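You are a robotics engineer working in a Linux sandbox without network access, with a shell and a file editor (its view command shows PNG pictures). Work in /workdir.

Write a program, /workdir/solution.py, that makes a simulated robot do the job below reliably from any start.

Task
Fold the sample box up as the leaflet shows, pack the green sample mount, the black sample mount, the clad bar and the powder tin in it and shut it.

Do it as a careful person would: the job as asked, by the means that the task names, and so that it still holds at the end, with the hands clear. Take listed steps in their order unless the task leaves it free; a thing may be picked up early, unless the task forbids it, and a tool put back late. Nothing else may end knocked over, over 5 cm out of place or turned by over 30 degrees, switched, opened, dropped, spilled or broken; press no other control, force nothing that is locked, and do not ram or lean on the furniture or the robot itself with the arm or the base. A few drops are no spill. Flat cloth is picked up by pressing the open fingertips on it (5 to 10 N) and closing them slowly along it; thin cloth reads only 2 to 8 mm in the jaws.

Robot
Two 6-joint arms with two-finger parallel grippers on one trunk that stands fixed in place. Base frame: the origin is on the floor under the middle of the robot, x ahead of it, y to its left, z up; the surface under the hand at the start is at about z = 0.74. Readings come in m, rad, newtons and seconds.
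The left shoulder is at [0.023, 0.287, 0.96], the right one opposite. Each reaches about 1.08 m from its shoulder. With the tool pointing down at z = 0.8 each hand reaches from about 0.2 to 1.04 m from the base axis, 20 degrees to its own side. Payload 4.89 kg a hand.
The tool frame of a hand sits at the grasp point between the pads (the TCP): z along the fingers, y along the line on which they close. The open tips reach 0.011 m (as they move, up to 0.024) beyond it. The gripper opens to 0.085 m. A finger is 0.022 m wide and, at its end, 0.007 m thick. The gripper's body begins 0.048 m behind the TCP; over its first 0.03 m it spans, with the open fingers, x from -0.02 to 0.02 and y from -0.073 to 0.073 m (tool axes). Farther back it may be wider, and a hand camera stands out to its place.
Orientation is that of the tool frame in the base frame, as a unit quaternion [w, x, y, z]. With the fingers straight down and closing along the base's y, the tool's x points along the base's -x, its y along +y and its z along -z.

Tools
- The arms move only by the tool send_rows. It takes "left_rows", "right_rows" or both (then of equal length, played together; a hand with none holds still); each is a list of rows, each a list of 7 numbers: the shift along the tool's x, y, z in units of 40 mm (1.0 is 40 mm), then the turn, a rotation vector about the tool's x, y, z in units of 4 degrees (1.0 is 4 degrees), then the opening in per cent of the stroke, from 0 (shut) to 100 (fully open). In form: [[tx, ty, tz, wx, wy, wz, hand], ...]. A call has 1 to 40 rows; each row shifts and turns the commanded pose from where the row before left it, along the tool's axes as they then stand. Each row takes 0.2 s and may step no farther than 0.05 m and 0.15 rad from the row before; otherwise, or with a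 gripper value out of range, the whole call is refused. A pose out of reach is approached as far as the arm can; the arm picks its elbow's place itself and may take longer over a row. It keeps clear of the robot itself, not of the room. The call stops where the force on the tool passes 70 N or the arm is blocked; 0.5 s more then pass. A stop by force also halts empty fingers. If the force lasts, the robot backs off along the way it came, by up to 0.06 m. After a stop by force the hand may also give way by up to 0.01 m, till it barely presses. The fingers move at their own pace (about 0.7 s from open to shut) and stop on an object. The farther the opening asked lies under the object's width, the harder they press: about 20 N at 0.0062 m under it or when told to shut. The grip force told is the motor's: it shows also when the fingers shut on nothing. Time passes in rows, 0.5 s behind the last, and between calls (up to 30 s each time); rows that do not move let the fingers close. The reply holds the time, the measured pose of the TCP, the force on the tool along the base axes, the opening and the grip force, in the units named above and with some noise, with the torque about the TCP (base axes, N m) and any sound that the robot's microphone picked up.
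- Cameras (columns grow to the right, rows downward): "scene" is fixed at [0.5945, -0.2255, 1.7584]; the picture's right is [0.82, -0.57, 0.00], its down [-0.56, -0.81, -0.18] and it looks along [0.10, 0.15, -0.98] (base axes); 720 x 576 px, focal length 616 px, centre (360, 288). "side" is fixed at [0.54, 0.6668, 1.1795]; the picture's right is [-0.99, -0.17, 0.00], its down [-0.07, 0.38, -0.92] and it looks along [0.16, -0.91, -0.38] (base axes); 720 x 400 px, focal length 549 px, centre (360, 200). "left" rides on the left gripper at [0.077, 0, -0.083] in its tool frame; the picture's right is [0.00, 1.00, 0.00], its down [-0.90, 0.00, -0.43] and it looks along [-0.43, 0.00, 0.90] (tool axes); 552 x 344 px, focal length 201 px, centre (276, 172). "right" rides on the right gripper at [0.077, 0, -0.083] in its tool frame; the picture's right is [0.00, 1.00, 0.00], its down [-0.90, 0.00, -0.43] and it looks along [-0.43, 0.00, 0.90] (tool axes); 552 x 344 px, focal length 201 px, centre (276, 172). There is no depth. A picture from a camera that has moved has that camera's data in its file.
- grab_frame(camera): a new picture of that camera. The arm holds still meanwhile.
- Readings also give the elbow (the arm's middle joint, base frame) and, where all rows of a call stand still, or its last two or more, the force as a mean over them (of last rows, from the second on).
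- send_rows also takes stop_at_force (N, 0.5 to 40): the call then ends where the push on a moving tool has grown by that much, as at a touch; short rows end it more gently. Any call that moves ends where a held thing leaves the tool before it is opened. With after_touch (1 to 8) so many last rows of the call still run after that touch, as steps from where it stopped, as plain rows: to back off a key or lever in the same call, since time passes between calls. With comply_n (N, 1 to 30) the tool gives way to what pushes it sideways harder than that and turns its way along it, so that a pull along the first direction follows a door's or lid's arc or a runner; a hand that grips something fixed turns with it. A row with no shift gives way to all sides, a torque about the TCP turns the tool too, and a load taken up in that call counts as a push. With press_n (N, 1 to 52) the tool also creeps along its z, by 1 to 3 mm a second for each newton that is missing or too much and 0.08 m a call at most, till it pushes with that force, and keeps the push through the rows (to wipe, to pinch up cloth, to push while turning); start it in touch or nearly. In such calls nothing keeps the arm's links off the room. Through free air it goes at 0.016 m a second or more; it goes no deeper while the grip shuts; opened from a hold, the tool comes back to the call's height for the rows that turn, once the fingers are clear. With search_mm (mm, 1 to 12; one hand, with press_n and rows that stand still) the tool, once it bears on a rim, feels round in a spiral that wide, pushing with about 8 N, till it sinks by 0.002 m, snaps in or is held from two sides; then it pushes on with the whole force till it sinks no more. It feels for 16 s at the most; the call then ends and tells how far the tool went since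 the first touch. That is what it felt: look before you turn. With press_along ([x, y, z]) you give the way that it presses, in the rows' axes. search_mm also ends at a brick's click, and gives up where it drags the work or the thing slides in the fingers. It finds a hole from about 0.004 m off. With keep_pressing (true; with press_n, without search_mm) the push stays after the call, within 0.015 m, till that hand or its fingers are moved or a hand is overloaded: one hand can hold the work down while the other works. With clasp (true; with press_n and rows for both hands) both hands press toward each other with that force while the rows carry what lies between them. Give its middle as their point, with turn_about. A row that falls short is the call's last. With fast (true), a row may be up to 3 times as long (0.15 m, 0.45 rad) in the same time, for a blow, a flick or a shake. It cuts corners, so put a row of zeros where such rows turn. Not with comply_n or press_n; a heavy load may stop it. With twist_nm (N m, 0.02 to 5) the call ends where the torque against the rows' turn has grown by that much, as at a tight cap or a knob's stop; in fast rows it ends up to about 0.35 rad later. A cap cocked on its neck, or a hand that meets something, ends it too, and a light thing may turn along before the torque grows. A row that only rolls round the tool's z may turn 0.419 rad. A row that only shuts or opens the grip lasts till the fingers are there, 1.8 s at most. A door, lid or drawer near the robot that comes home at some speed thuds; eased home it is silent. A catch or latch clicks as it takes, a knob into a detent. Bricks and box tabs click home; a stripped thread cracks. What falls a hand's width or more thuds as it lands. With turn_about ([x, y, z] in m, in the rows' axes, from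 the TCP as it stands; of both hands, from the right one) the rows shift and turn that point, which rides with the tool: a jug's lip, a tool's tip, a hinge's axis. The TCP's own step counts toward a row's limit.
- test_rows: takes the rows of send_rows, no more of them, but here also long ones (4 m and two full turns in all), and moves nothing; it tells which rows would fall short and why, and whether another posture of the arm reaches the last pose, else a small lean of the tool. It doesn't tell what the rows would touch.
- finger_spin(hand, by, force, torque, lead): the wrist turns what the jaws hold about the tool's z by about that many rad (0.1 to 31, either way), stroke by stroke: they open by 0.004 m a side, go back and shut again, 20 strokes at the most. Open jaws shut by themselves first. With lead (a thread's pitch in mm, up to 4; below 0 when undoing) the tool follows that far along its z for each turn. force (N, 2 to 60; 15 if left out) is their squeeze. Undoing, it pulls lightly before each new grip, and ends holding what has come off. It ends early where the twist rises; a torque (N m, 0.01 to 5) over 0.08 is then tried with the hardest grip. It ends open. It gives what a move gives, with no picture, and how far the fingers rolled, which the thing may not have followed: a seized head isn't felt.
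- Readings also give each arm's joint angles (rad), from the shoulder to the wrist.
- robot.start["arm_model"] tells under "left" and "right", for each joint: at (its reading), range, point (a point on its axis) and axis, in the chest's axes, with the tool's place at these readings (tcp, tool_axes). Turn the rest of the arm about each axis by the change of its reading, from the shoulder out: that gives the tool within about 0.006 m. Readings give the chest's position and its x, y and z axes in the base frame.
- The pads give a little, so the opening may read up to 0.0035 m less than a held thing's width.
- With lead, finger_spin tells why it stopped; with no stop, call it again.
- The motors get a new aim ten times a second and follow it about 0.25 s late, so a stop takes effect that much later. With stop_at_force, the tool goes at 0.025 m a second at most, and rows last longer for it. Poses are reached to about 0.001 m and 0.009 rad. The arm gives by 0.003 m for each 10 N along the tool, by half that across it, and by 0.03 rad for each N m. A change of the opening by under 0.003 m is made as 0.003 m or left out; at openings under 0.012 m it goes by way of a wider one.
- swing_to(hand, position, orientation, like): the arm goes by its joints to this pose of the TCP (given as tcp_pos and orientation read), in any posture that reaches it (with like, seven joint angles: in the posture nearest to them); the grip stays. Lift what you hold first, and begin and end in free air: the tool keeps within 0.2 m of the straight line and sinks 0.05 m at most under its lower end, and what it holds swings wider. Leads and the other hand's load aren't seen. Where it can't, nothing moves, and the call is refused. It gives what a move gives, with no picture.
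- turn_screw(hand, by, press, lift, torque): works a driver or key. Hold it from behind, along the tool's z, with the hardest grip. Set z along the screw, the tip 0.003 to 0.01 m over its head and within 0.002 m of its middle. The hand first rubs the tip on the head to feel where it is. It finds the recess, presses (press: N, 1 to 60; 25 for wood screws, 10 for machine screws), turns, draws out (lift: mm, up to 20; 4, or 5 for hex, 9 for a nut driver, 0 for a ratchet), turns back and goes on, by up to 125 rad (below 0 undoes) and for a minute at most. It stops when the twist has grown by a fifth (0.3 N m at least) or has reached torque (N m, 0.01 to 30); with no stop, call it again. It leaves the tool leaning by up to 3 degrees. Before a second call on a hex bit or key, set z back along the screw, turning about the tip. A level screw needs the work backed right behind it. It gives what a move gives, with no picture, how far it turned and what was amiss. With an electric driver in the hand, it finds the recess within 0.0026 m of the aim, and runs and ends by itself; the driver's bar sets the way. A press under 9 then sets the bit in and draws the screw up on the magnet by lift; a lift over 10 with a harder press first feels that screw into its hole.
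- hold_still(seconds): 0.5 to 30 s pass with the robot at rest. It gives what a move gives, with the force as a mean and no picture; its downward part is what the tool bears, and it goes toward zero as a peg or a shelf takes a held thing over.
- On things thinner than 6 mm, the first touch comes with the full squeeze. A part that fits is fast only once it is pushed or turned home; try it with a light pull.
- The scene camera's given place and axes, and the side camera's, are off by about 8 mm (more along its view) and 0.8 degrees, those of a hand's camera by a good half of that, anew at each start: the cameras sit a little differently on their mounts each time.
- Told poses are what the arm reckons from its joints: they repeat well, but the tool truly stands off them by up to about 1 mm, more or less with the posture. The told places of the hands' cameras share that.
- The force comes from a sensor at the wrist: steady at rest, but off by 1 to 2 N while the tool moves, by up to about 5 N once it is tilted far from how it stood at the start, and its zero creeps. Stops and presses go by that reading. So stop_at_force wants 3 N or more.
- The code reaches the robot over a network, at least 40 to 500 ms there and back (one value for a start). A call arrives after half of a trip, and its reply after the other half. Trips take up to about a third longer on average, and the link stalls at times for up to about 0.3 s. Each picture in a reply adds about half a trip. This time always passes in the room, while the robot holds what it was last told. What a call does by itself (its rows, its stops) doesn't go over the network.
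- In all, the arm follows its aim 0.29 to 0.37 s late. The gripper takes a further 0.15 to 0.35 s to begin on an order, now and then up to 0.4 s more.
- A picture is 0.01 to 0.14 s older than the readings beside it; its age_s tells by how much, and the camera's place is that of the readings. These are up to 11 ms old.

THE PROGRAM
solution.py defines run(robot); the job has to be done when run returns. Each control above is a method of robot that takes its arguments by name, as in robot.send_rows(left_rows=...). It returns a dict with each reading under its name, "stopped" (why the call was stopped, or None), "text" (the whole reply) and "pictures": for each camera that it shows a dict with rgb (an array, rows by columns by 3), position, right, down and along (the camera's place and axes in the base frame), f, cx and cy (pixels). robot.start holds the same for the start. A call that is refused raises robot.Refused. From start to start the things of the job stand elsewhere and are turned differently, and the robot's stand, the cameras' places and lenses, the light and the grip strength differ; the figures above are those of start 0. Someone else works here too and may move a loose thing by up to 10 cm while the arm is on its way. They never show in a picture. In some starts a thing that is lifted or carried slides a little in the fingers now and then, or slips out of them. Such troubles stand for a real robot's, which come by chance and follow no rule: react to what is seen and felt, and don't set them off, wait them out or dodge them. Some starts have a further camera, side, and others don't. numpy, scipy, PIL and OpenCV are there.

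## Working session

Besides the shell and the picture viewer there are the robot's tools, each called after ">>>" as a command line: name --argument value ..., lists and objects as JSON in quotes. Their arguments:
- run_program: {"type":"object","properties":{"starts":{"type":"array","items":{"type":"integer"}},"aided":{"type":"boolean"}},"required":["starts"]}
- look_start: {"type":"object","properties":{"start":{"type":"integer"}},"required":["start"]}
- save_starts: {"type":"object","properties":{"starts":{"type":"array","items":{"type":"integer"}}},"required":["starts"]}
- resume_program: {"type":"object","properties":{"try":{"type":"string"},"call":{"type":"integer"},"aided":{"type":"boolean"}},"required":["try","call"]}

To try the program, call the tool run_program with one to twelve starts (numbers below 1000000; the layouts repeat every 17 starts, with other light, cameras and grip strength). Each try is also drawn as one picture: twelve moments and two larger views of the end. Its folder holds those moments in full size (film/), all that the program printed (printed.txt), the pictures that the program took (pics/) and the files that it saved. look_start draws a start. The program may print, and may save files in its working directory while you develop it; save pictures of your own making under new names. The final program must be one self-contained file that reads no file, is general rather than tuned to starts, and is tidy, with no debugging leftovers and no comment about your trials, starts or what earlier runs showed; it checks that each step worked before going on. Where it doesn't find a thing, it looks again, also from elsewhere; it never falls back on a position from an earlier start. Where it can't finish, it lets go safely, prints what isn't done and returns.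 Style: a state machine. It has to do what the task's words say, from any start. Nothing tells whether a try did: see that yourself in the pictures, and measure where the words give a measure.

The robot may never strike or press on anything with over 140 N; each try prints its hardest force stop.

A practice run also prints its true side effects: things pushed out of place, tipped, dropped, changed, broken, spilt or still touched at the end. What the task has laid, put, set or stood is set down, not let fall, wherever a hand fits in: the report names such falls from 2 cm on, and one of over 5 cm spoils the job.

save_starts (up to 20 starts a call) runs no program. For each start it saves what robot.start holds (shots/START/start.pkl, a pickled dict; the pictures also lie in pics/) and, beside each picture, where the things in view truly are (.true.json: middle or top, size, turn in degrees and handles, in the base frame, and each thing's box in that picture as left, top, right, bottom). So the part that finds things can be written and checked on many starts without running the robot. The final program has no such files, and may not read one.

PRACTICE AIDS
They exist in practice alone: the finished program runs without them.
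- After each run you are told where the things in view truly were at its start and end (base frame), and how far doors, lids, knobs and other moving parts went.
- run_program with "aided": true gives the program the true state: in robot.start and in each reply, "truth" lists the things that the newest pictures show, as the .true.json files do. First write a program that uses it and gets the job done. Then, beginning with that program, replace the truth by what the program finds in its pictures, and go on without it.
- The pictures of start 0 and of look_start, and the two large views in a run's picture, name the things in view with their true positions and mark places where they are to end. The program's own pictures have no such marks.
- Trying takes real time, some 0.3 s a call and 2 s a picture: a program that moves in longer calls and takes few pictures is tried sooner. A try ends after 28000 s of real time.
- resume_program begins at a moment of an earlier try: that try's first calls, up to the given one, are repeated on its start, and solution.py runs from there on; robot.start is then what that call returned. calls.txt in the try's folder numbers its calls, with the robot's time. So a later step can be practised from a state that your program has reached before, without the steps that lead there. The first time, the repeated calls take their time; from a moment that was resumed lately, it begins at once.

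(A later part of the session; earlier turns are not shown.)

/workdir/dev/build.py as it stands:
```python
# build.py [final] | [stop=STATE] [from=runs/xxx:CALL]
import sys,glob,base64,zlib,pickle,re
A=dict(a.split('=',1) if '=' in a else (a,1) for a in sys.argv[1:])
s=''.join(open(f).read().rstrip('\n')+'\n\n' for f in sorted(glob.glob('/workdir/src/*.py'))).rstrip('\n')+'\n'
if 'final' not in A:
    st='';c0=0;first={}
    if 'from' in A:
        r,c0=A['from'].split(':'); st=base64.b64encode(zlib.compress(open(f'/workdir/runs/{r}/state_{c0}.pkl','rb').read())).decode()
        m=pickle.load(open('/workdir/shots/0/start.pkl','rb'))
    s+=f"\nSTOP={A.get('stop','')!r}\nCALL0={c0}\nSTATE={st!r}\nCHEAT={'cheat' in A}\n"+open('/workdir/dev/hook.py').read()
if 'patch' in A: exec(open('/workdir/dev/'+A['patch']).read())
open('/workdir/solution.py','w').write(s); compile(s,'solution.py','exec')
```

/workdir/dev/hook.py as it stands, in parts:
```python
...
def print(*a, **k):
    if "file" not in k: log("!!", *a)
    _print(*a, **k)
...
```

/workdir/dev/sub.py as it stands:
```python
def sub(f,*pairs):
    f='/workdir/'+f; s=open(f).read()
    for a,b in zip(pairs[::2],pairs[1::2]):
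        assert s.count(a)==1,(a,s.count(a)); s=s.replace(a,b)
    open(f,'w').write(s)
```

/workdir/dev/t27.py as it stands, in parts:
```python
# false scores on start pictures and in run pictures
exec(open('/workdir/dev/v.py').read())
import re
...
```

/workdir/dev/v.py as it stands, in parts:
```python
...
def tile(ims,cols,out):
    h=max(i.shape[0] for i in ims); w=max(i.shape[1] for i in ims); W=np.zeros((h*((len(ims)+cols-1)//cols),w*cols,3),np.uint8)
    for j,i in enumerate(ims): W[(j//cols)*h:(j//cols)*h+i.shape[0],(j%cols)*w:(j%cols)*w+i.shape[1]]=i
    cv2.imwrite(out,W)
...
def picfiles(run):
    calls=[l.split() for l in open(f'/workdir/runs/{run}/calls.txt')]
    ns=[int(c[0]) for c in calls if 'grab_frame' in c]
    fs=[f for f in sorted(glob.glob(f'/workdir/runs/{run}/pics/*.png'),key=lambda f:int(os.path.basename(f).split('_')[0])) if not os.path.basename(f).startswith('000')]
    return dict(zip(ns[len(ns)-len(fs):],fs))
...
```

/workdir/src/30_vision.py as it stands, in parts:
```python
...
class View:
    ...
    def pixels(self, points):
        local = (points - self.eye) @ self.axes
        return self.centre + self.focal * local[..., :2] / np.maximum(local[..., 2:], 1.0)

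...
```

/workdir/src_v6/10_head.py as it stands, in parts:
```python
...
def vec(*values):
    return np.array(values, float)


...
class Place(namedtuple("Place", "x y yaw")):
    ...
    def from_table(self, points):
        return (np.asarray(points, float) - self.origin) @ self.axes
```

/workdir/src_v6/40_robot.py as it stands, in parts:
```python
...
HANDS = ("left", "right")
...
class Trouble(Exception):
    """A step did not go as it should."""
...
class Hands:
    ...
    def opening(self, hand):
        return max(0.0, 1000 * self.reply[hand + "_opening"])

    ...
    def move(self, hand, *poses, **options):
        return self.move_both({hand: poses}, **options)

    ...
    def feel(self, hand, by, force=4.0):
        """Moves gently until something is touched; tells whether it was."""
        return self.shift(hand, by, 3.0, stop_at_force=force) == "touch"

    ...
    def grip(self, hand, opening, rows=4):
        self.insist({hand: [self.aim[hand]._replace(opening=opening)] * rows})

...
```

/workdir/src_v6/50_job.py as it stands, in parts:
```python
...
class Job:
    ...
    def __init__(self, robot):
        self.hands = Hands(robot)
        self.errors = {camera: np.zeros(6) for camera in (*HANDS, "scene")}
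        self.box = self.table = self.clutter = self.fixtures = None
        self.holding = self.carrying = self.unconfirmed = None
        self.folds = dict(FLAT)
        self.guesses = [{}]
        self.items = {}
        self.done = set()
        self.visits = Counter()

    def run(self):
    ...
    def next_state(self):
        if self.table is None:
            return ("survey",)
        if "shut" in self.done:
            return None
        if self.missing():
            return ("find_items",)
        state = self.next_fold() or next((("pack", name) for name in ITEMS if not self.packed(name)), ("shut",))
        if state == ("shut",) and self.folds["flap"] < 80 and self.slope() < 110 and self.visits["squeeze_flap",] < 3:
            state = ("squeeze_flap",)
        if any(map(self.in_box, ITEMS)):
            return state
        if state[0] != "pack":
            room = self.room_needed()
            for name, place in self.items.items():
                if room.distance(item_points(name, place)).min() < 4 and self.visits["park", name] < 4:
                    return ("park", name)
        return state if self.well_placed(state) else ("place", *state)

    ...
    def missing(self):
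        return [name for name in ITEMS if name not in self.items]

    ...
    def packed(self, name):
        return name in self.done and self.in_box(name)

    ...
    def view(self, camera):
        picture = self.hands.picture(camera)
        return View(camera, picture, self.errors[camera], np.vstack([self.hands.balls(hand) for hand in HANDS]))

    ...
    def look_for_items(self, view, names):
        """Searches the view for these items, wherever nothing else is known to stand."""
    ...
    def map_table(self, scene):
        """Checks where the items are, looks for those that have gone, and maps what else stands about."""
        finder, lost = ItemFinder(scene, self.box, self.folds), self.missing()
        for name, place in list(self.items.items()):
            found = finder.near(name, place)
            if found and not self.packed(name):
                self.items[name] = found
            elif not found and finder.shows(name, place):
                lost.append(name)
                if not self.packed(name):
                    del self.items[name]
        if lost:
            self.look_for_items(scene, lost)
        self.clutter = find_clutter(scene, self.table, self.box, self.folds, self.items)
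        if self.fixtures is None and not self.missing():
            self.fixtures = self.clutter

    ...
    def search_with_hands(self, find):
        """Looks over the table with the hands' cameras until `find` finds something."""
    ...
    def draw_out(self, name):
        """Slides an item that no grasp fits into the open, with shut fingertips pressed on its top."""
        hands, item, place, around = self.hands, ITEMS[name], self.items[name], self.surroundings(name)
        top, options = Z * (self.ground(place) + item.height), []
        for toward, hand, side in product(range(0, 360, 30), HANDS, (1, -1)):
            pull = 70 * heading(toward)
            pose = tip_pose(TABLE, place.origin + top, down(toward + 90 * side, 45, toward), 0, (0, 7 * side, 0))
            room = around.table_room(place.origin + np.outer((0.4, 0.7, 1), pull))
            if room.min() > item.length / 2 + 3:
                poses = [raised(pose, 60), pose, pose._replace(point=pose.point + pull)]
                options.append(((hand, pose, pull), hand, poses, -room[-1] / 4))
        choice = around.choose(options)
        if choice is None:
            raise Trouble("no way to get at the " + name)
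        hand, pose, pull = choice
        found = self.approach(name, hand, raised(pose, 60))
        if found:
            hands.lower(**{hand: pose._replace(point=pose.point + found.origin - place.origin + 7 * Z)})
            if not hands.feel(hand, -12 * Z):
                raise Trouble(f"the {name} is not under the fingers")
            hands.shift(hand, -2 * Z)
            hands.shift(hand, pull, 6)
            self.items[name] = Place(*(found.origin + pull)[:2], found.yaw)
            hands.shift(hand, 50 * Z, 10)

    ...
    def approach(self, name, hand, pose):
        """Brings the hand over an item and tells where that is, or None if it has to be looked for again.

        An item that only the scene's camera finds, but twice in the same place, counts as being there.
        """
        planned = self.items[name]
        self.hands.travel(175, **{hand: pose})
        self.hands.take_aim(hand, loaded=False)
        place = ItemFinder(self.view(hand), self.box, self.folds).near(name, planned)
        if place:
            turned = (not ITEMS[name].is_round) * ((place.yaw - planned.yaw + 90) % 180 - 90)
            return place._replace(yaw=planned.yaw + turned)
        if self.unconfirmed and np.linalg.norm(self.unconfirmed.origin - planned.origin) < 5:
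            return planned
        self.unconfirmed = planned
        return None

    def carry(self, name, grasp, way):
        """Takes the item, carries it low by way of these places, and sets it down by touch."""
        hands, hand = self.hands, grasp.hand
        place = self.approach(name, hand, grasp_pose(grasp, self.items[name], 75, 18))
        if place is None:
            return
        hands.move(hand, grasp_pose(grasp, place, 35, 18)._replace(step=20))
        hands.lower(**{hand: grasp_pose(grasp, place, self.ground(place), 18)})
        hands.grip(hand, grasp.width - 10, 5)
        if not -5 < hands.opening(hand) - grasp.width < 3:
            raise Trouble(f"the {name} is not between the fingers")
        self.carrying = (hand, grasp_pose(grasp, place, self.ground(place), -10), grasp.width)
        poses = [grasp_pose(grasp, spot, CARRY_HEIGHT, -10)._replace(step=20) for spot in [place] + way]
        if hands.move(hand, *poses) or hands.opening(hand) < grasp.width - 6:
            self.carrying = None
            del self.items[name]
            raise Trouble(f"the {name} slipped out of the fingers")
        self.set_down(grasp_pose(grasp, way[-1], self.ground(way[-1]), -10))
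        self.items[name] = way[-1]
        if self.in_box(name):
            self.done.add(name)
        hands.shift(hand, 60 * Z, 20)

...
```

View /workdir/a.png

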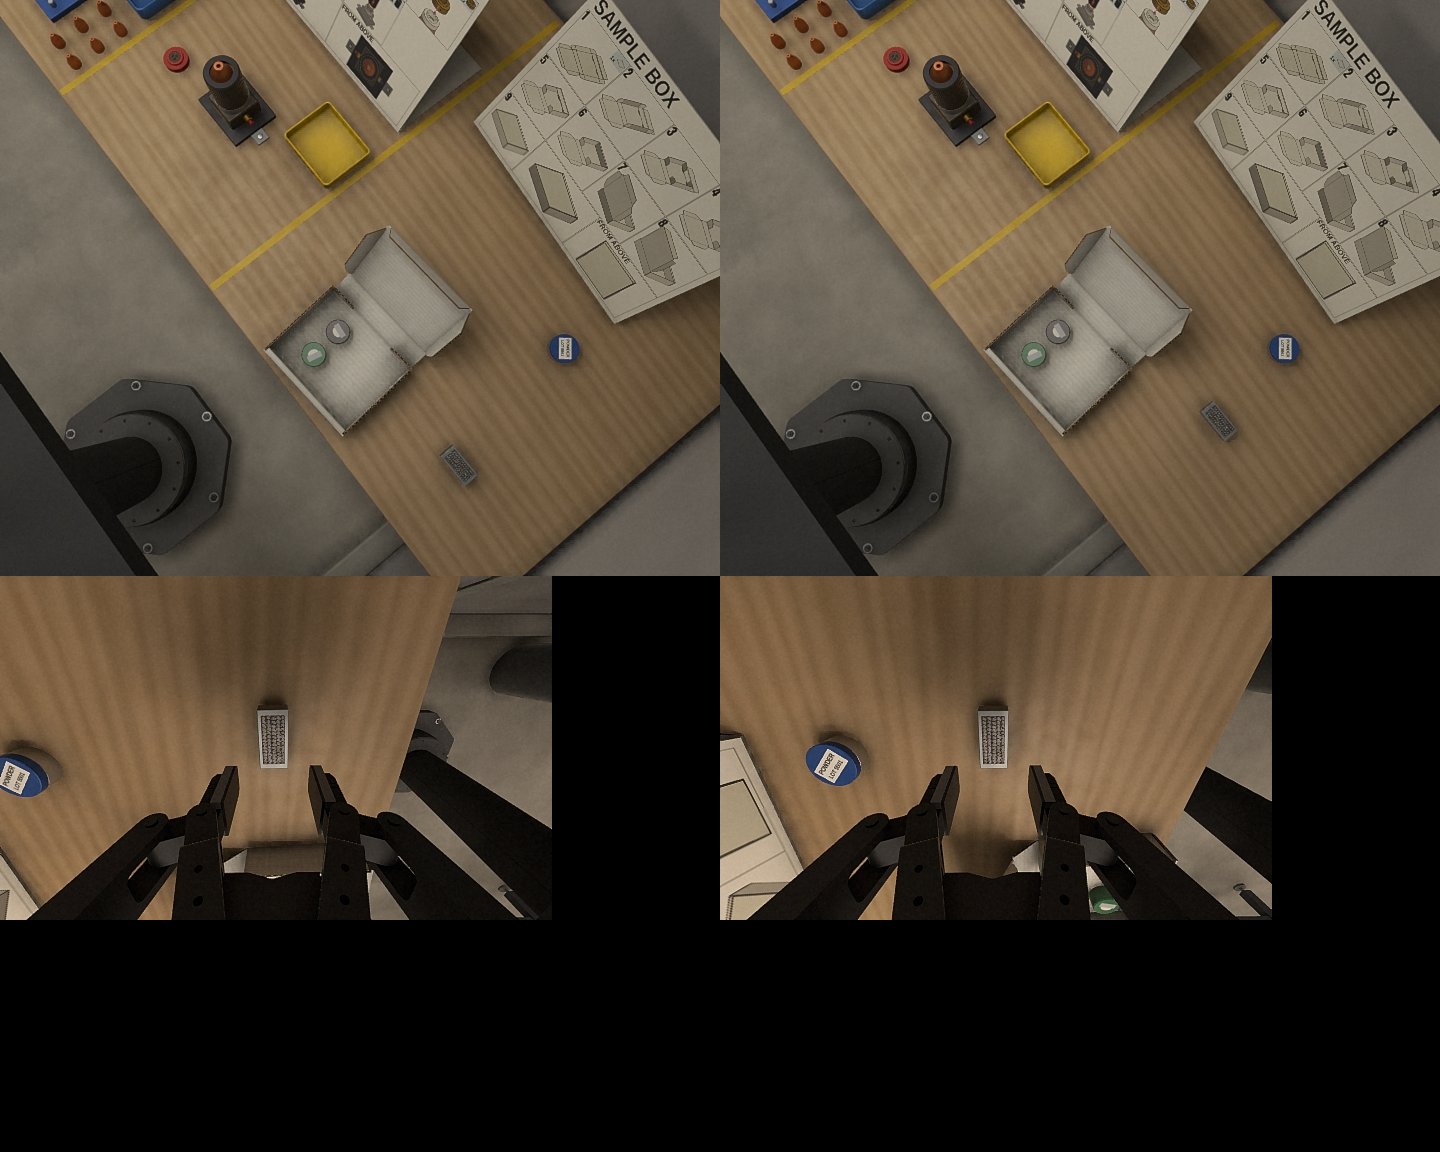

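```bash
cd /workdir && python3 - <<'E'
exec(open('dev/sub.py').read())
sub('src/50_job.py',
'''        self.items = {}
        self.done = set()
''','''        self.items = {}
        self.faint = set()
        self.done = set()
''',
'''        """Checks where the items are, looks for those that have gone, and maps what else stands about."""
''','''        """Checks where the items are, looks for those that have gone, and maps what else stands about.

        A faint item, which it took a hand's camera to find, is not given up because the scene fails to show it.
        """
''',
'''                if not self.packed(name):
                    del self.items[name]
''','''                if not self.packed(name) and name not in self.faint:
                    del self.items[name]
''',
'''        if self.missing():
            self.search_with_hands(lambda view: self.look_for_items(view, self.missing()))
''','''        if self.missing():
            self.faint.update(self.missing())
            self.search_with_hands(lambda view: self.look_for_items(view, self.missing()))
''',
'''        self.unconfirmed = planned
        return None
''','''        self.unconfirmed = planned
        self.faint.discard(name)
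        return None
''',
'''        if not -5 < hands.opening(hand) - grasp.width < 3:
            raise''','''        if not -5 < hands.opening(hand) - grasp.width < 3:
            del self.items[name]
            raise''',
'''            if not hands.feel(hand, -12 * Z):
                raise Trouble(f"the {name} is not under the fingers")
''','''            if not hands.feel(hand, -12 * Z):
                del self.items[name]
                raise Trouble(f"the {name} is not under the fingers")
''')
E
cat > dev/t25.py <<'E'
exec(open('/workdir/dev/v.py').read())
ims=[]
for s in (128,130,131,121):
    R=f'/workdir/runs/057_start{s}/pics/'; fs=sorted(glob.glob(R+'*.png'),key=lambda f:int(os.path.basename(f).split('_')[0])); k=[f.split('_')[-1][:-4] for f in fs]
    for j in range(30,len(k)-5):
        if k[j] in HANDS and k[j-1]=='scene' and k[j+1:j+5]==['scene','left','right','scene'] and k[j-2]!='right' or (k[j] in HANDS and k[j-1]=='scene' and k[j+1:j+6]==['scene','left','right','scene','scene']):
            a,b=[view(f) for f in (fs[j-1],fs[j+1])]; x,y=a.pixels(vec(620,-170,0)).astype(int)
            pair=[np.pad(v.rgb[:,:,::-1].astype(np.uint8),((200,200),(200,200),(0,0)))[y+40:y+360,x+40:x+360] for v in (a,b)]
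            im=np.vstack(pair); cv2.putText(im,f'{s} {os.path.basename(fs[j])}',(5,20),0,.6,(0,255,255),2); ims.append(im)
print(len(ims)); tile(ims,len(ims),'/workdir/a.png')
E
python3 dev/t25.py
```

```text
5
```

View /workdir/a.png

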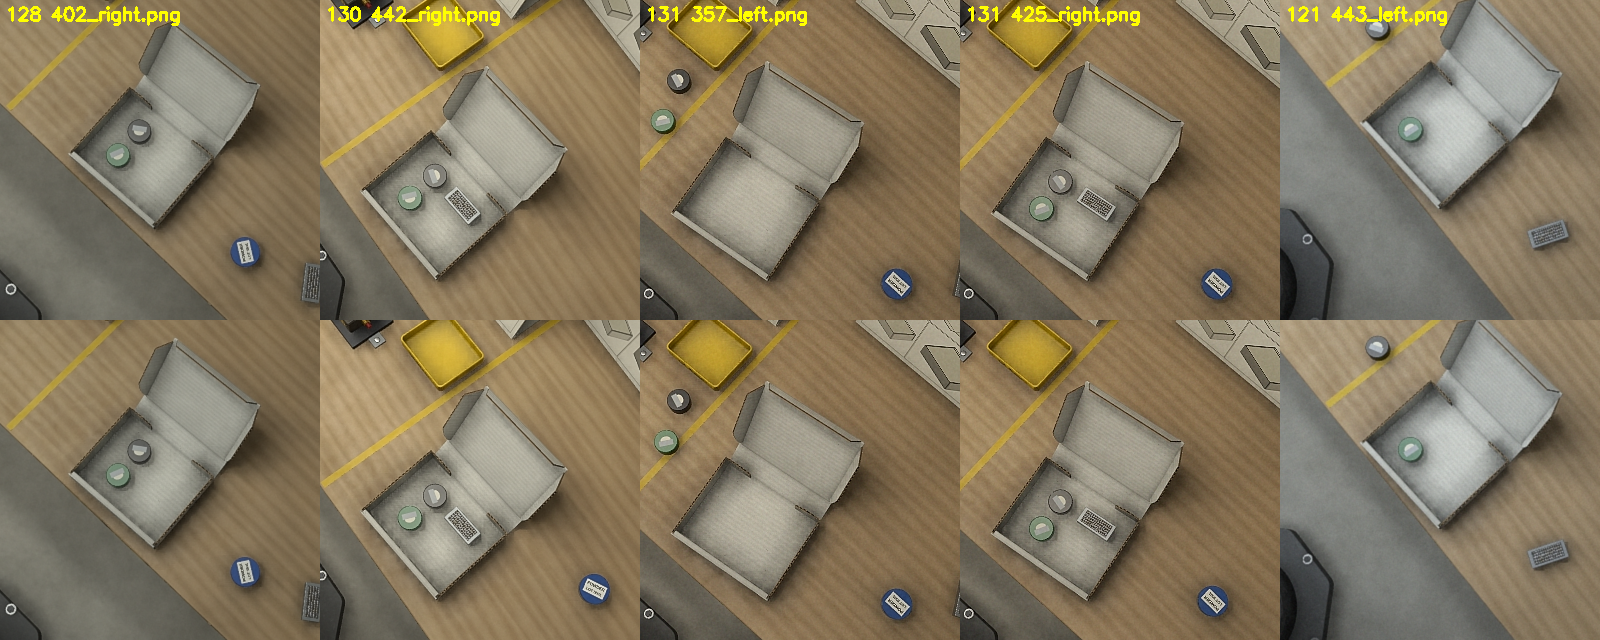

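```bash
cd /workdir && grep "^==" runs/056_start109/log.txt | cut -c1-90 | tail -9; cat > dev/p_drop.py <<'E'
DROP=eval(A['drop'])
a='''        if hands.move(hand, *poses) or hands.opening(hand) < grasp.width - 6:
'''
assert s.count(a)==1
s=s.replace(a,'''        if DROP.get(name) and len(way) > 1:
            y = DROP[name].pop(0); g, e = (self.box.from_table(p.origin) for p in way[-2:]); t = (abs(g[1]) - y) / abs(g[1] - e[1])
            hands.move(hand, *poses[:-1], poses[-2]._replace(point=poses[-2].point + t * (poses[-1].point - poses[-2].point)))
            hands.grip(hand, grasp.width + 8); self.carrying = None; del self.items[name]
            raise Trouble("dropped for the test")
'''+a)
s=s.replace('RECOVER = ("recover",)\n','RECOVER = ("recover",)\nDROP=%r\n'%DROP)
E
```

```text
== after #313 next ('bend', 'flap') box [ 519.9 -136.3    1.3] cpu 62 true rfe:90 rs:89 rb
== after #339 next ('pack', 'green sample mount') box [ 519.6 -135.5    1.4] cpu 71 true r
== after #351 next ('pack', 'black sample mount') box [ 519.8 -135.4    1.3] cpu 73 true r
== after #363 next ('pack', 'clad bar') box [ 519.8 -135.4    1.4] cpu 75 true rfe:90 rs:8
== after #375 next ('pack', 'powder tin') box [ 519.8 -135.5    1.4] cpu 77 true rfe:90 rs
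== after #389 next ('pack', 'powder tin') box [ 519.8 -135.5    1.4] cpu 84 true rfe:90 rs
== after #401 next ('squeeze_flap',) box [ 519.8 -135.4    1.4] cpu 86 true rfe:90 rs:89 r
== after #423 next ('shut',) box [ 519.9 -135.7    1.4] cpu 96 true rfe:90 rs:89 rbe:90 iw
== after #457 next None box [ 519.5 -135.2    0.8] cpu 110 true rfe:90 rs:89 rbe:90 iw:89 
```

```bash
cd /workdir && python3 dev/build.py from=056_start109:339 patch=p_drop.py "drop={'green sample mount':[62],'black sample mount':[88],'clad bar':[70],'powder tin':[100]}" && grep -n "^DROP" solution.py
```

```text
1077:DROP={'green sample mount': [62], 'black sample mount': [88], 'clad bar': [70], 'powder tin': [100]}
```

>>> resume_program --try "056_start109" --call 339 --aided true

```text
start 109: the program ran to its end; ended at 1326 s after 287 calls; force stops 0; side effects: green sample mount was let fall 3 cm into its place; black sample mount was let fall 3 cm into its place; picture: runs/059_start109/film.png
truly, at the start (base frame, m): sample box middle [0.62, -0.109, 0.741], turned -117.0 degrees; green sample mount middle [0.599, 0.182, 0.75], turned -162.0 degrees; sample box inside top [0.621, -0.109, 0.743], turned -117.0 degrees; black sample mount middle [0.584, 0.111, 0.75], turned -168.0 degrees; clad bar middle [0.468, -0.339, 0.749], turned 64.0 degrees; powder tin middle [0.492, -0.478, 0.752], turned -54.0 degrees; sample box right back ear middle [0.654, -0.251, 0.741], turned to 0.0 degrees (shut 90.0, open 0.0); sample box right lid wing middle [0.742, -0.286, 0.741], turned to 0.0 degrees (shut 90.0, open 0.0); outer cone middle [0.63, 0.315, 0.876], turned -90.0 degrees; sample box right side middle [0.569, -0.207, 0.741], turned to 0.0 degrees (shut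 90.0, open 0.0); sample box left front ear middle [0.584, 0.035, 0.741], turned to 0.0 degrees (shut 90.0, open 0.0); union nut middle [0.63, 0.315, 0.839], turned -90.0 degrees; sample box inner wall middle [0.494, -0.044, 0.741], turned to 0.0 degrees (shut 90.0, open 0.0); sample box wall top middle [0.514, -0.054, 0.741], turned to 0.0 degrees (shut 90.0, open 0.0); sample box left side middle [0.671, -0.01, 0.741], turned to 0.0 degrees (shut 90.0, open 0.0); sample box front wall middle [0.534, -0.064, 0.741], turned to -0.0 degrees (shut 90.0, open 0.0)
truly, at the end (base frame, m): sample box middle [0.521, -0.135, 0.741], turned -89.0 degrees; green sample mount middle [0.496, -0.074, 0.753], turned -164.0 degrees; sample box inside top [0.522, -0.135, 0.743], turned -89.0 degrees; black sample mount middle [0.536, -0.058, 0.763], turned -179.0 degrees; clad bar middle [0.553, -0.164, 0.752], turned 91.0 degrees; powder tin middle [0.506, -0.295, 0.752], turned 58.0 degrees; sample box right front ear middle [0.449, -0.204, 0.761], turned to 89.5 degrees (shut 90.0, open 0.0); outer cone middle [0.63, 0.315, 0.876], turned -90.0 degrees; sample box wall top middle [0.447, -0.137, 0.78], turned to 89.7 degrees (shut 90.0, open 0.0); sample box right side middle [0.523, -0.227, 0.761], turned to 89.1 degrees (shut 90.0, open 0.0); union nut middle [0.63, 0.315, 0.839], turned -90.0 degrees; sample box front wall middle [0.444, -0.137, 0.761], turned to 89.2 degrees (shut 90.0, open 0.0); sample box inner wall middle [0.451, -0.136, 0.761], turned to 89.3 degrees (shut 90.0, open 0.0); burnt lens middle [0.6, 0.455, 0.748], turned -90.0 degrees; sample box left front ear middle [0.446, -0.069, 0.761], turned to 89.5 degrees (shut 90.0, open 0.0); sample box right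 back ear middle [0.595, -0.203, 0.761], turned to 90.3 degrees (shut 90.0, open 0.0)
truly, parts that move: sample box right back ear turns from 90 (shut) to 0 (open) degrees: 0 at the start, -41.3 to 154.8 on the way, 90.3 at the end; sample box right lid wing turns from 90 (shut) to 0 (open) degrees: 0 at the start, 0 to 122.9 on the way, 65.4 at the end; sample box right side turns from 90 (shut) to 0 (open) degrees: 0 at the start, -0.1 to 149.6 on the way, 89.1 at the end; sample box left front ear turns from 90 (shut) to 0 (open) degrees: 0 at the start, -43.5 to 151.7 on the way, 89.5 at the end; sample box inner wall turns from 90 (shut) to 0 (open) degrees: 0 at the start, -0.6 to 109.4 on the way, 89.3 at the end; sample box wall top turns from 90 (shut) to 0 (open) degrees: 0 at the start, -0.5 to 98.4 on the way, 89.7 at the end; sample box left side turns from 90 (shut) to 0 (open) degrees: 0 at the start, -0.1 to 150.1 on the way, 89.5 at the end; sample box front wall turns from 90 (shut) to 0 (open) degrees: -0 at the start, -0 to 90.7 on the way, 89.2 at the end
pack green sample mount: dropped for the test
pack black sample mount: dropped for the test
pack clad bar: dropped for the test
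pack powder tin: dropped for the test
find_items: nothing found
find_items: nothing found
find_items: nothing found
find_items: nothing found
find_items: nothing found
find_items: nothing found
find_items: nothing found
find_items: nothing found
Gave up at 'find_items'. Not done: packing the powder tin, shutting the box.
```

```bash
cd /workdir && grep "^==\|^!!\|items#\|carry" runs/059_start109/log.txt | cut -c1-200 | sed 's/ cpu.*//' | head -50; cat > dev/t25.py <<'E'
exec(open('/workdir/dev/v.py').read())
P=picfiles('059_start109'); ns=sorted(P); print([(n,P[n].split('_')[-1][0]) for n in ns if n>339][:60])
sc=[n for n in ns if 'scene' in P[n]][-1]; v=view(P[sc]); x,y=v.pixels(vec(520,-170,0)).astype(int)
ims=[cv2.resize(cv2.imread(P[sc])[y-110:y+110,x-130:x+130],None,fx=2,fy=2)]
ims+=[cv2.imread(P[n]) for n in ns if 'scene' not in P[n]][-7:-2]
tile(ims,3,'/workdir/a.png')
E
python3 dev/t25.py
```

```text
== after #340 next ('pack', 'green sample mount') box [ 519.6 -135.5    1.4]
   items#342 scene green [598.5 183.5   0. ] miss 1.6 powde [ 492.5 -479.     0. ] miss 1.1 clad  [ 473.  -372.5   64. ] miss 2.7 black [582.5 111.5   0. ] miss 1.6
   carry green sample mount ('left', 40, 180, 0) [ 495.1 -102.1    1.4]
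!! pack green sample mount: dropped for the test
   items#360 scene powde [ 492.5 -479.     0. ] miss 1.1 clad  [ 473.  -372.5   64. ] miss 2.7 black [582.5 111.5   0. ] miss 1.6 green [495.5 -73.    0. ] miss 1.1
== after #360 next ('pack', 'green sample mount') box [ 519.8 -135.5    1.4]
   items#362 scene powde [ 493. -479.    0.] miss 1.4 clad  [ 473.  -372.5   64. ] miss 2.7 black [582.5 111.5   0. ] miss 1.6 green [495.6 -73.    0. ] miss 1.2
== after #362 next ('pack', 'black sample mount') box [ 519.8 -135.4    1.4]
   items#364 scene powde [ 493. -479.    0.] miss 1.4 clad  [ 473.  -372.5   64. ] miss 2.7 black [582.5 111.5   0. ] miss 1.6 green [495.6 -73.   -0. ] miss 1.2
   carry black sample mount ('left', 40, 180, 0) [ 549.1 -100.8    1.3]
!! pack black sample mount: dropped for the test
   items#380 scene powde [ 493. -479.    0.] miss 1.4 clad  [ 473.  -372.5   64. ] miss 2.7 green [495.4 -73.   -0. ] miss 1.1 black [537.5 -63.    0. ] miss 5.2
== after #380 next ('pack', 'black sample mount') box [ 519.6 -135.5    1.3]
   items#382 scene powde [ 493. -479.    0.] miss 1.4 clad  [ 473.  -372.5   64. ] miss 2.7 green [495.6 -72.9  -0. ] miss 1.3 black [537.3 -62.9   0. ] miss 5.0
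== after #382 next ('pack', 'clad bar') box [ 519.9 -135.4    1.4]
   items#384 scene powde [ 493. -479.    0.] miss 1.4 clad  [ 473.  -372.5   64. ] miss 2.7 green [495.7 -72.9  -0. ] miss 1.3 black [537.3 -62.9  -0. ] miss 5.1
   carry clad bar ('right', 28, 180, 0) [ 552.7 -168.6   91.3]
!! pack clad bar: dropped for the test
   items#400 scene powde [ 492.5 -479.     0. ] miss 1.1 green [495.8 -73.1  -0.1] miss 1.0 black [537.4 -63.1  -0.1] miss 5.3 clad  [ 542.  -190.5   88. ] miss 1.1
== after #400 next ('pack', 'clad bar') box [ 519.9 -135.6    1.3]
   items#402 scene powde [ 492.5 -479.     0. ] miss 1.1 green [495.9 -73.1  -0.1] miss 0.9 black [537.5 -63.1  -0. ] miss 5.3 clad  [ 541.7 -190.5   89. ] miss 1.4
   carry clad bar ('left', 28, 180, 0) [ 552.8 -168.9   91.3]
== after #412 next ('pack', 'powder tin') box [ 520.  -135.6    1.3]
   items#414 scene powde [ 493. -479.    0.] miss 1.4 green [495.8 -72.9  -0.1] miss 1.1 black [537.4 -62.9  -0.1] miss 5.2 clad  [ 552.6 -168.7   91.2] miss 4.7
   items#416 scene powde [ 493. -479.    0.] miss 1.4 green [495.8 -72.9  -0.1] miss 1.1 black [537.4 -63.   -0.1] miss 5.2 clad  [ 552.6 -168.7   91.2] miss 4.7
   carry powder tin ('right', 47, 120, 12) [ 495. -403.    0.]
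== after #426 next ('pack', 'powder tin') box [ 519.9 -135.4    1.2]
   items#428 scene powde [ 497. -406.    0.] miss 2.2 green [495.8 -72.9  -0.1] miss 1.1 black [537.4 -63.   -0.1] miss 5.2 clad  [ 552.6 -168.7   91.3] miss 4.8
   carry powder tin ('right', 47, 180, 0) [ 498.1 -168.4    1.3]
!! pack powder tin: dropped for the test
   items#444 scene green [495.7 -73.   -0.1] miss 1.0 black [537.4 -63.1  -0.1] miss 5.3 clad  [ 552.6 -168.9   91.3] miss 4.9
== after #444 next ('find_items',) box [ 519.9 -135.6    1.3]
   items#446 scene green [495.8 -72.9  -0.1] miss 1.1 black [537.5 -62.9  -0.1] miss 5.2 clad  [ 552.7 -168.7   91.3] miss 4.7
!! find_items: nothing found
   items#466 scene green [495.7 -73.1  -0.1] miss 1.0 black [537.3 -63.1  -0.1] miss 5.3 clad  [ 552.6 -168.9   91.3] miss 4.9
== after #466 next ('find_items',) box [ 519.8 -135.6    1.3]
   items#468 scene green [495.8 -72.9  -0.1] miss 1.1 black [537.5 -63.   -0.1] miss 5.2 clad  [ 552.7 -168.8   91.3] miss 4.8
!! find_items: nothing found
   items#488 scene green [495.6 -73.   -0.1] miss 1.1 black [537.2 -63.1  -0.1] miss 5.2 clad  [ 552.5 -168.8   91.3] miss 4.9
== after #488 next ('find_items',) box [ 519.7 -135.6    1.3]
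   items#490 scene green [495.8 -72.9  -0.1] miss 1.1 black [537.5 -63.   -0.1] miss 5.2 clad  [ 552.7 -168.7   91.3] miss 4.8
!! find_items: nothing found
   items#511 scene green [495.7 -72.9  -0.1] miss 1.1 black [537.4 -63.   -0.1] miss 5.2 clad  [ 552.6 -168.8   91.3] miss 4.8
== after #511 next ('find_items',) box [ 519.9 -135.5    1.3]
   items#513 scene green [495.8 -72.9  -0.1] miss 1.1 black [537.5 -63.   -0.1] miss 5.2 clad  [ 552.7 -168.8   91.3] miss 4.8
!! find_items: nothing found
   items#533 scene green [495.9 -72.9  -0.1] miss 1.1 black [537.5 -63.   -0.1] miss 5.2 clad  [ 552.8 -168.7   91.3] miss 4.7
== after #533 next ('find_items',) box [ 520.  -135.4    1.3]
   items#535 scene green [495.8 -72.9  -0.1] miss 1.1 black [537.5 -63.   -0.1] miss 5.2 clad  [ 552.7 -168.8   91.3] miss 4.8
!! find_items: nothing found
[(342, 's'), (344, 'l'), (355, 's'), (358, 'l'), (359, 'r'), (360, 's'), (362, 's'), (364, 's'), (366, 'l'), (376, 's'), (378, 'l'), (379, 'r'), (380, 's'), (382, 's'), (384, 's'), (386, 'r'), (396, 's'), (398, 'l'), (399, 'r'), (400, 's'), (402, 's'), (404, 'l'), (414, 's'), (416, 's'), (418, 'r'), (428, 's'), (430, 'r'), (440, 's'), (442, 'l'), (443, 'r'), (444, 's'), (446, 's'), (448, 'l'), (450, 'l'), (453, 'r'), (455, 'r'), (457, 'r'), (462, 's'), (464, 'l'), (465, 'r'), (466, 's'), (468, 's'), (470, 'l'), (472, 'l'), (475, 'r'), (477, 'r'), (479, 'r'), (484, 's'), (486, 'l'), (487, 'r'), (488, 's'), (490, 's'), (492, 'l'), (494, 'l'), (497, 'r'), (499, 'r'), (501, 'r'), (506, 's'), (509, 'l'), (510, 'r')]
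```

View /workdir/a.png

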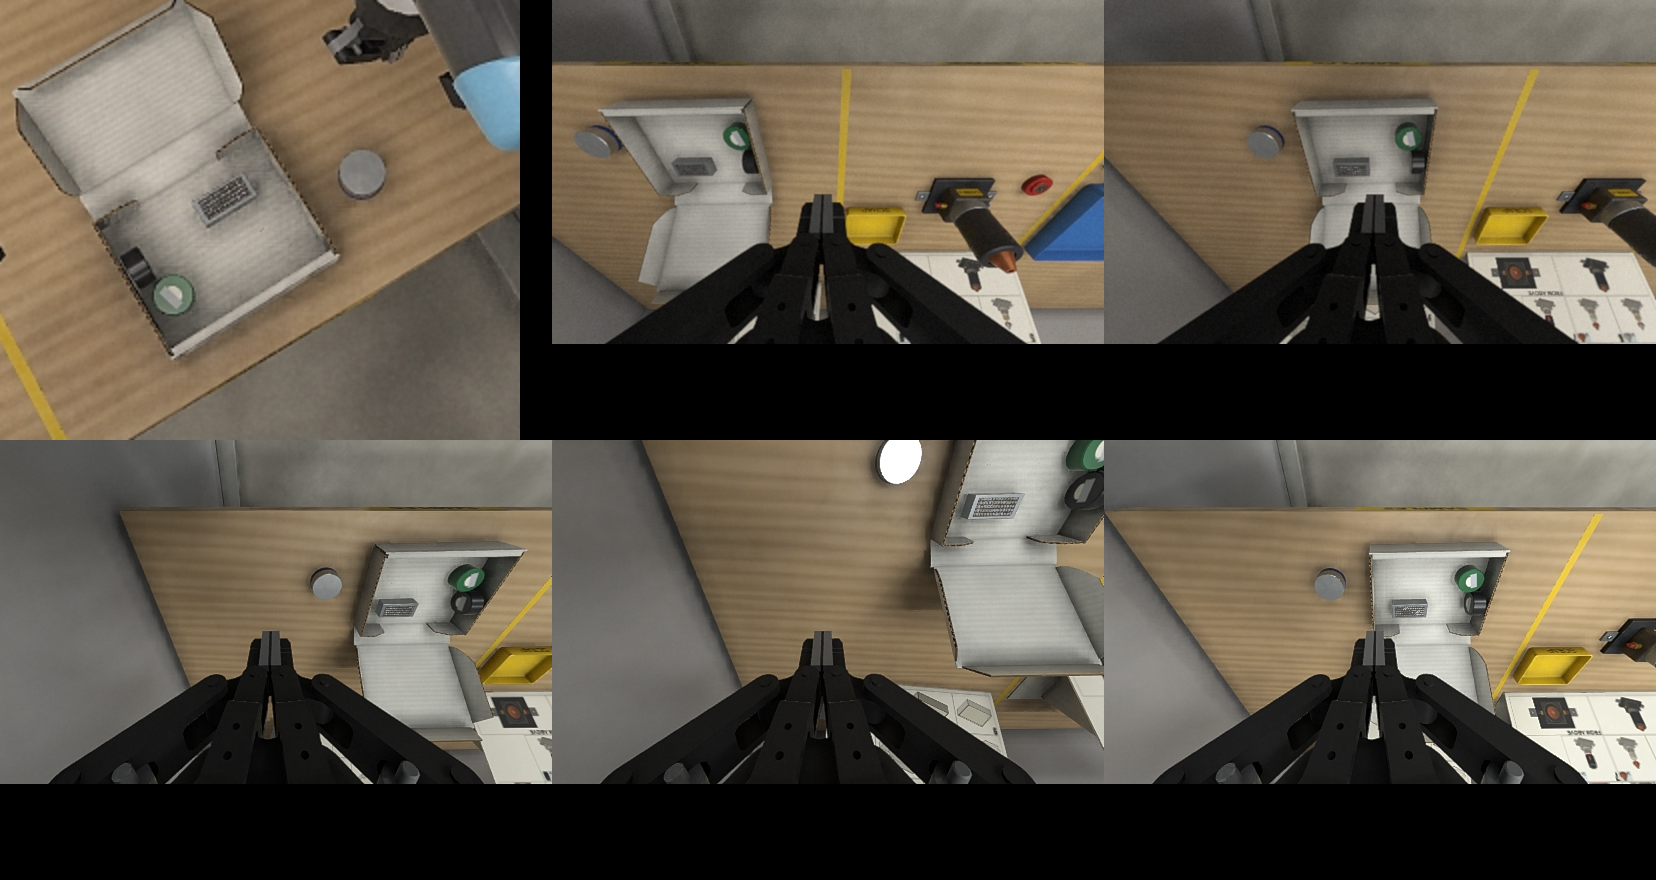

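```bash
cd /workdir && cp -r src src_v7 && grep -n "ITEMS\[\|item_points(\|finder\.\|ItemFinder\|grasps(\|find_clutter(\|Surroundings(" src/*.py | cut -c1-170
```

```text
src/30_vision.py:343:def find_clutter(view, table, box, folds, items):
src/30_vision.py:347:    ours += [cv2.convexHull(view.pixels(item_points(name, place, 4)).astype(np.float32))[:, 0]
src/30_vision.py:384:def item_points(name, place, margin=0.0):
src/30_vision.py:386:    rim, normals = item_rim(ITEMS[name], place.yaw)
src/30_vision.py:387:    return np.vstack([place.origin + rim + margin * normals + Z * ITEMS[name].height * t for t in (0, 0.5, 1)])
src/30_vision.py:390:class ItemFinder:
src/30_vision.py:403:        rim, normals = item_rim(ITEMS[name], place.yaw)
src/30_vision.py:404:        return self.in_sight(place.origin + rim + 4 * normals + Z * ITEMS[name].height).all()
src/30_vision.py:441:        item = ITEMS[name]
src/30_vision.py:465:            name = max(located, key=lambda n: located[n][1] + (ITEMS[n].colour != "grey"))
src/45_plans.py:77:def grasps(name, leans):
src/45_plans.py:79:    item = ITEMS[name]
src/45_plans.py:92:        self.points = np.vstack([folded_rims(box, folds)[0]] + [item_points(*other) for other in others.items()])
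src/50_job.py:94:                if room.distance(item_points(name, place)).min() < 4 and self.visits["park", name] < 4:
src/50_job.py:213:        found = ItemFinder(view, self.box, self.folds).search(names, spots)
src/50_job.py:223:        finder, lost = ItemFinder(scene, self.box, self.folds), self.missing()
src/50_job.py:225:            found = finder.near(name, place)
src/50_job.py:228:            elif not found and finder.shows(name, place):
src/50_job.py:234:        self.clutter = find_clutter(scene, self.table, self.box, self.folds, self.items)
src/50_job.py:292:            self.clutter = find_clutter(self.view("scene"), self.table, self.box, self.folds, self.items)
src/50_job.py:571:        return Surroundings(self.hands.arms, self.table, self.clutter, self.box, self.folds, others)
src/50_job.py:577:        room = np.minimum(self.room_needed().distance(spots) - ITEMS[name].length / 2 + 35,
src/50_job.py:594:             grasp_cost(grasp, place, self.box)) for grasp in grasps(name, (0, 12, -12, 24, -24, 34, -34))])
src/50_job.py:602:        hands, item, place, around = self.hands, ITEMS[name], self.items[name], self.surroundings(name)
src/50_job.py:628:        item = ITEMS[name]
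src/50_job.py:635:                taken = self.box.from_table(item_points(other, place)[:24])
src/50_job.py:648:        for grasp in grasps(name, [0]):
src/50_job.py:649:            for yaw in np.array((180, 90, 270)) - grasp.camera if ITEMS[name].is_round else (90, 270):
src/50_job.py:673:        place = ItemFinder(self.view(hand), self.box, self.folds).near(name, planned)
src/50_job.py:675:            turned = (not ITEMS[name].is_round) * ((place.yaw - planned.yaw + 90) % 180 - 90)
```

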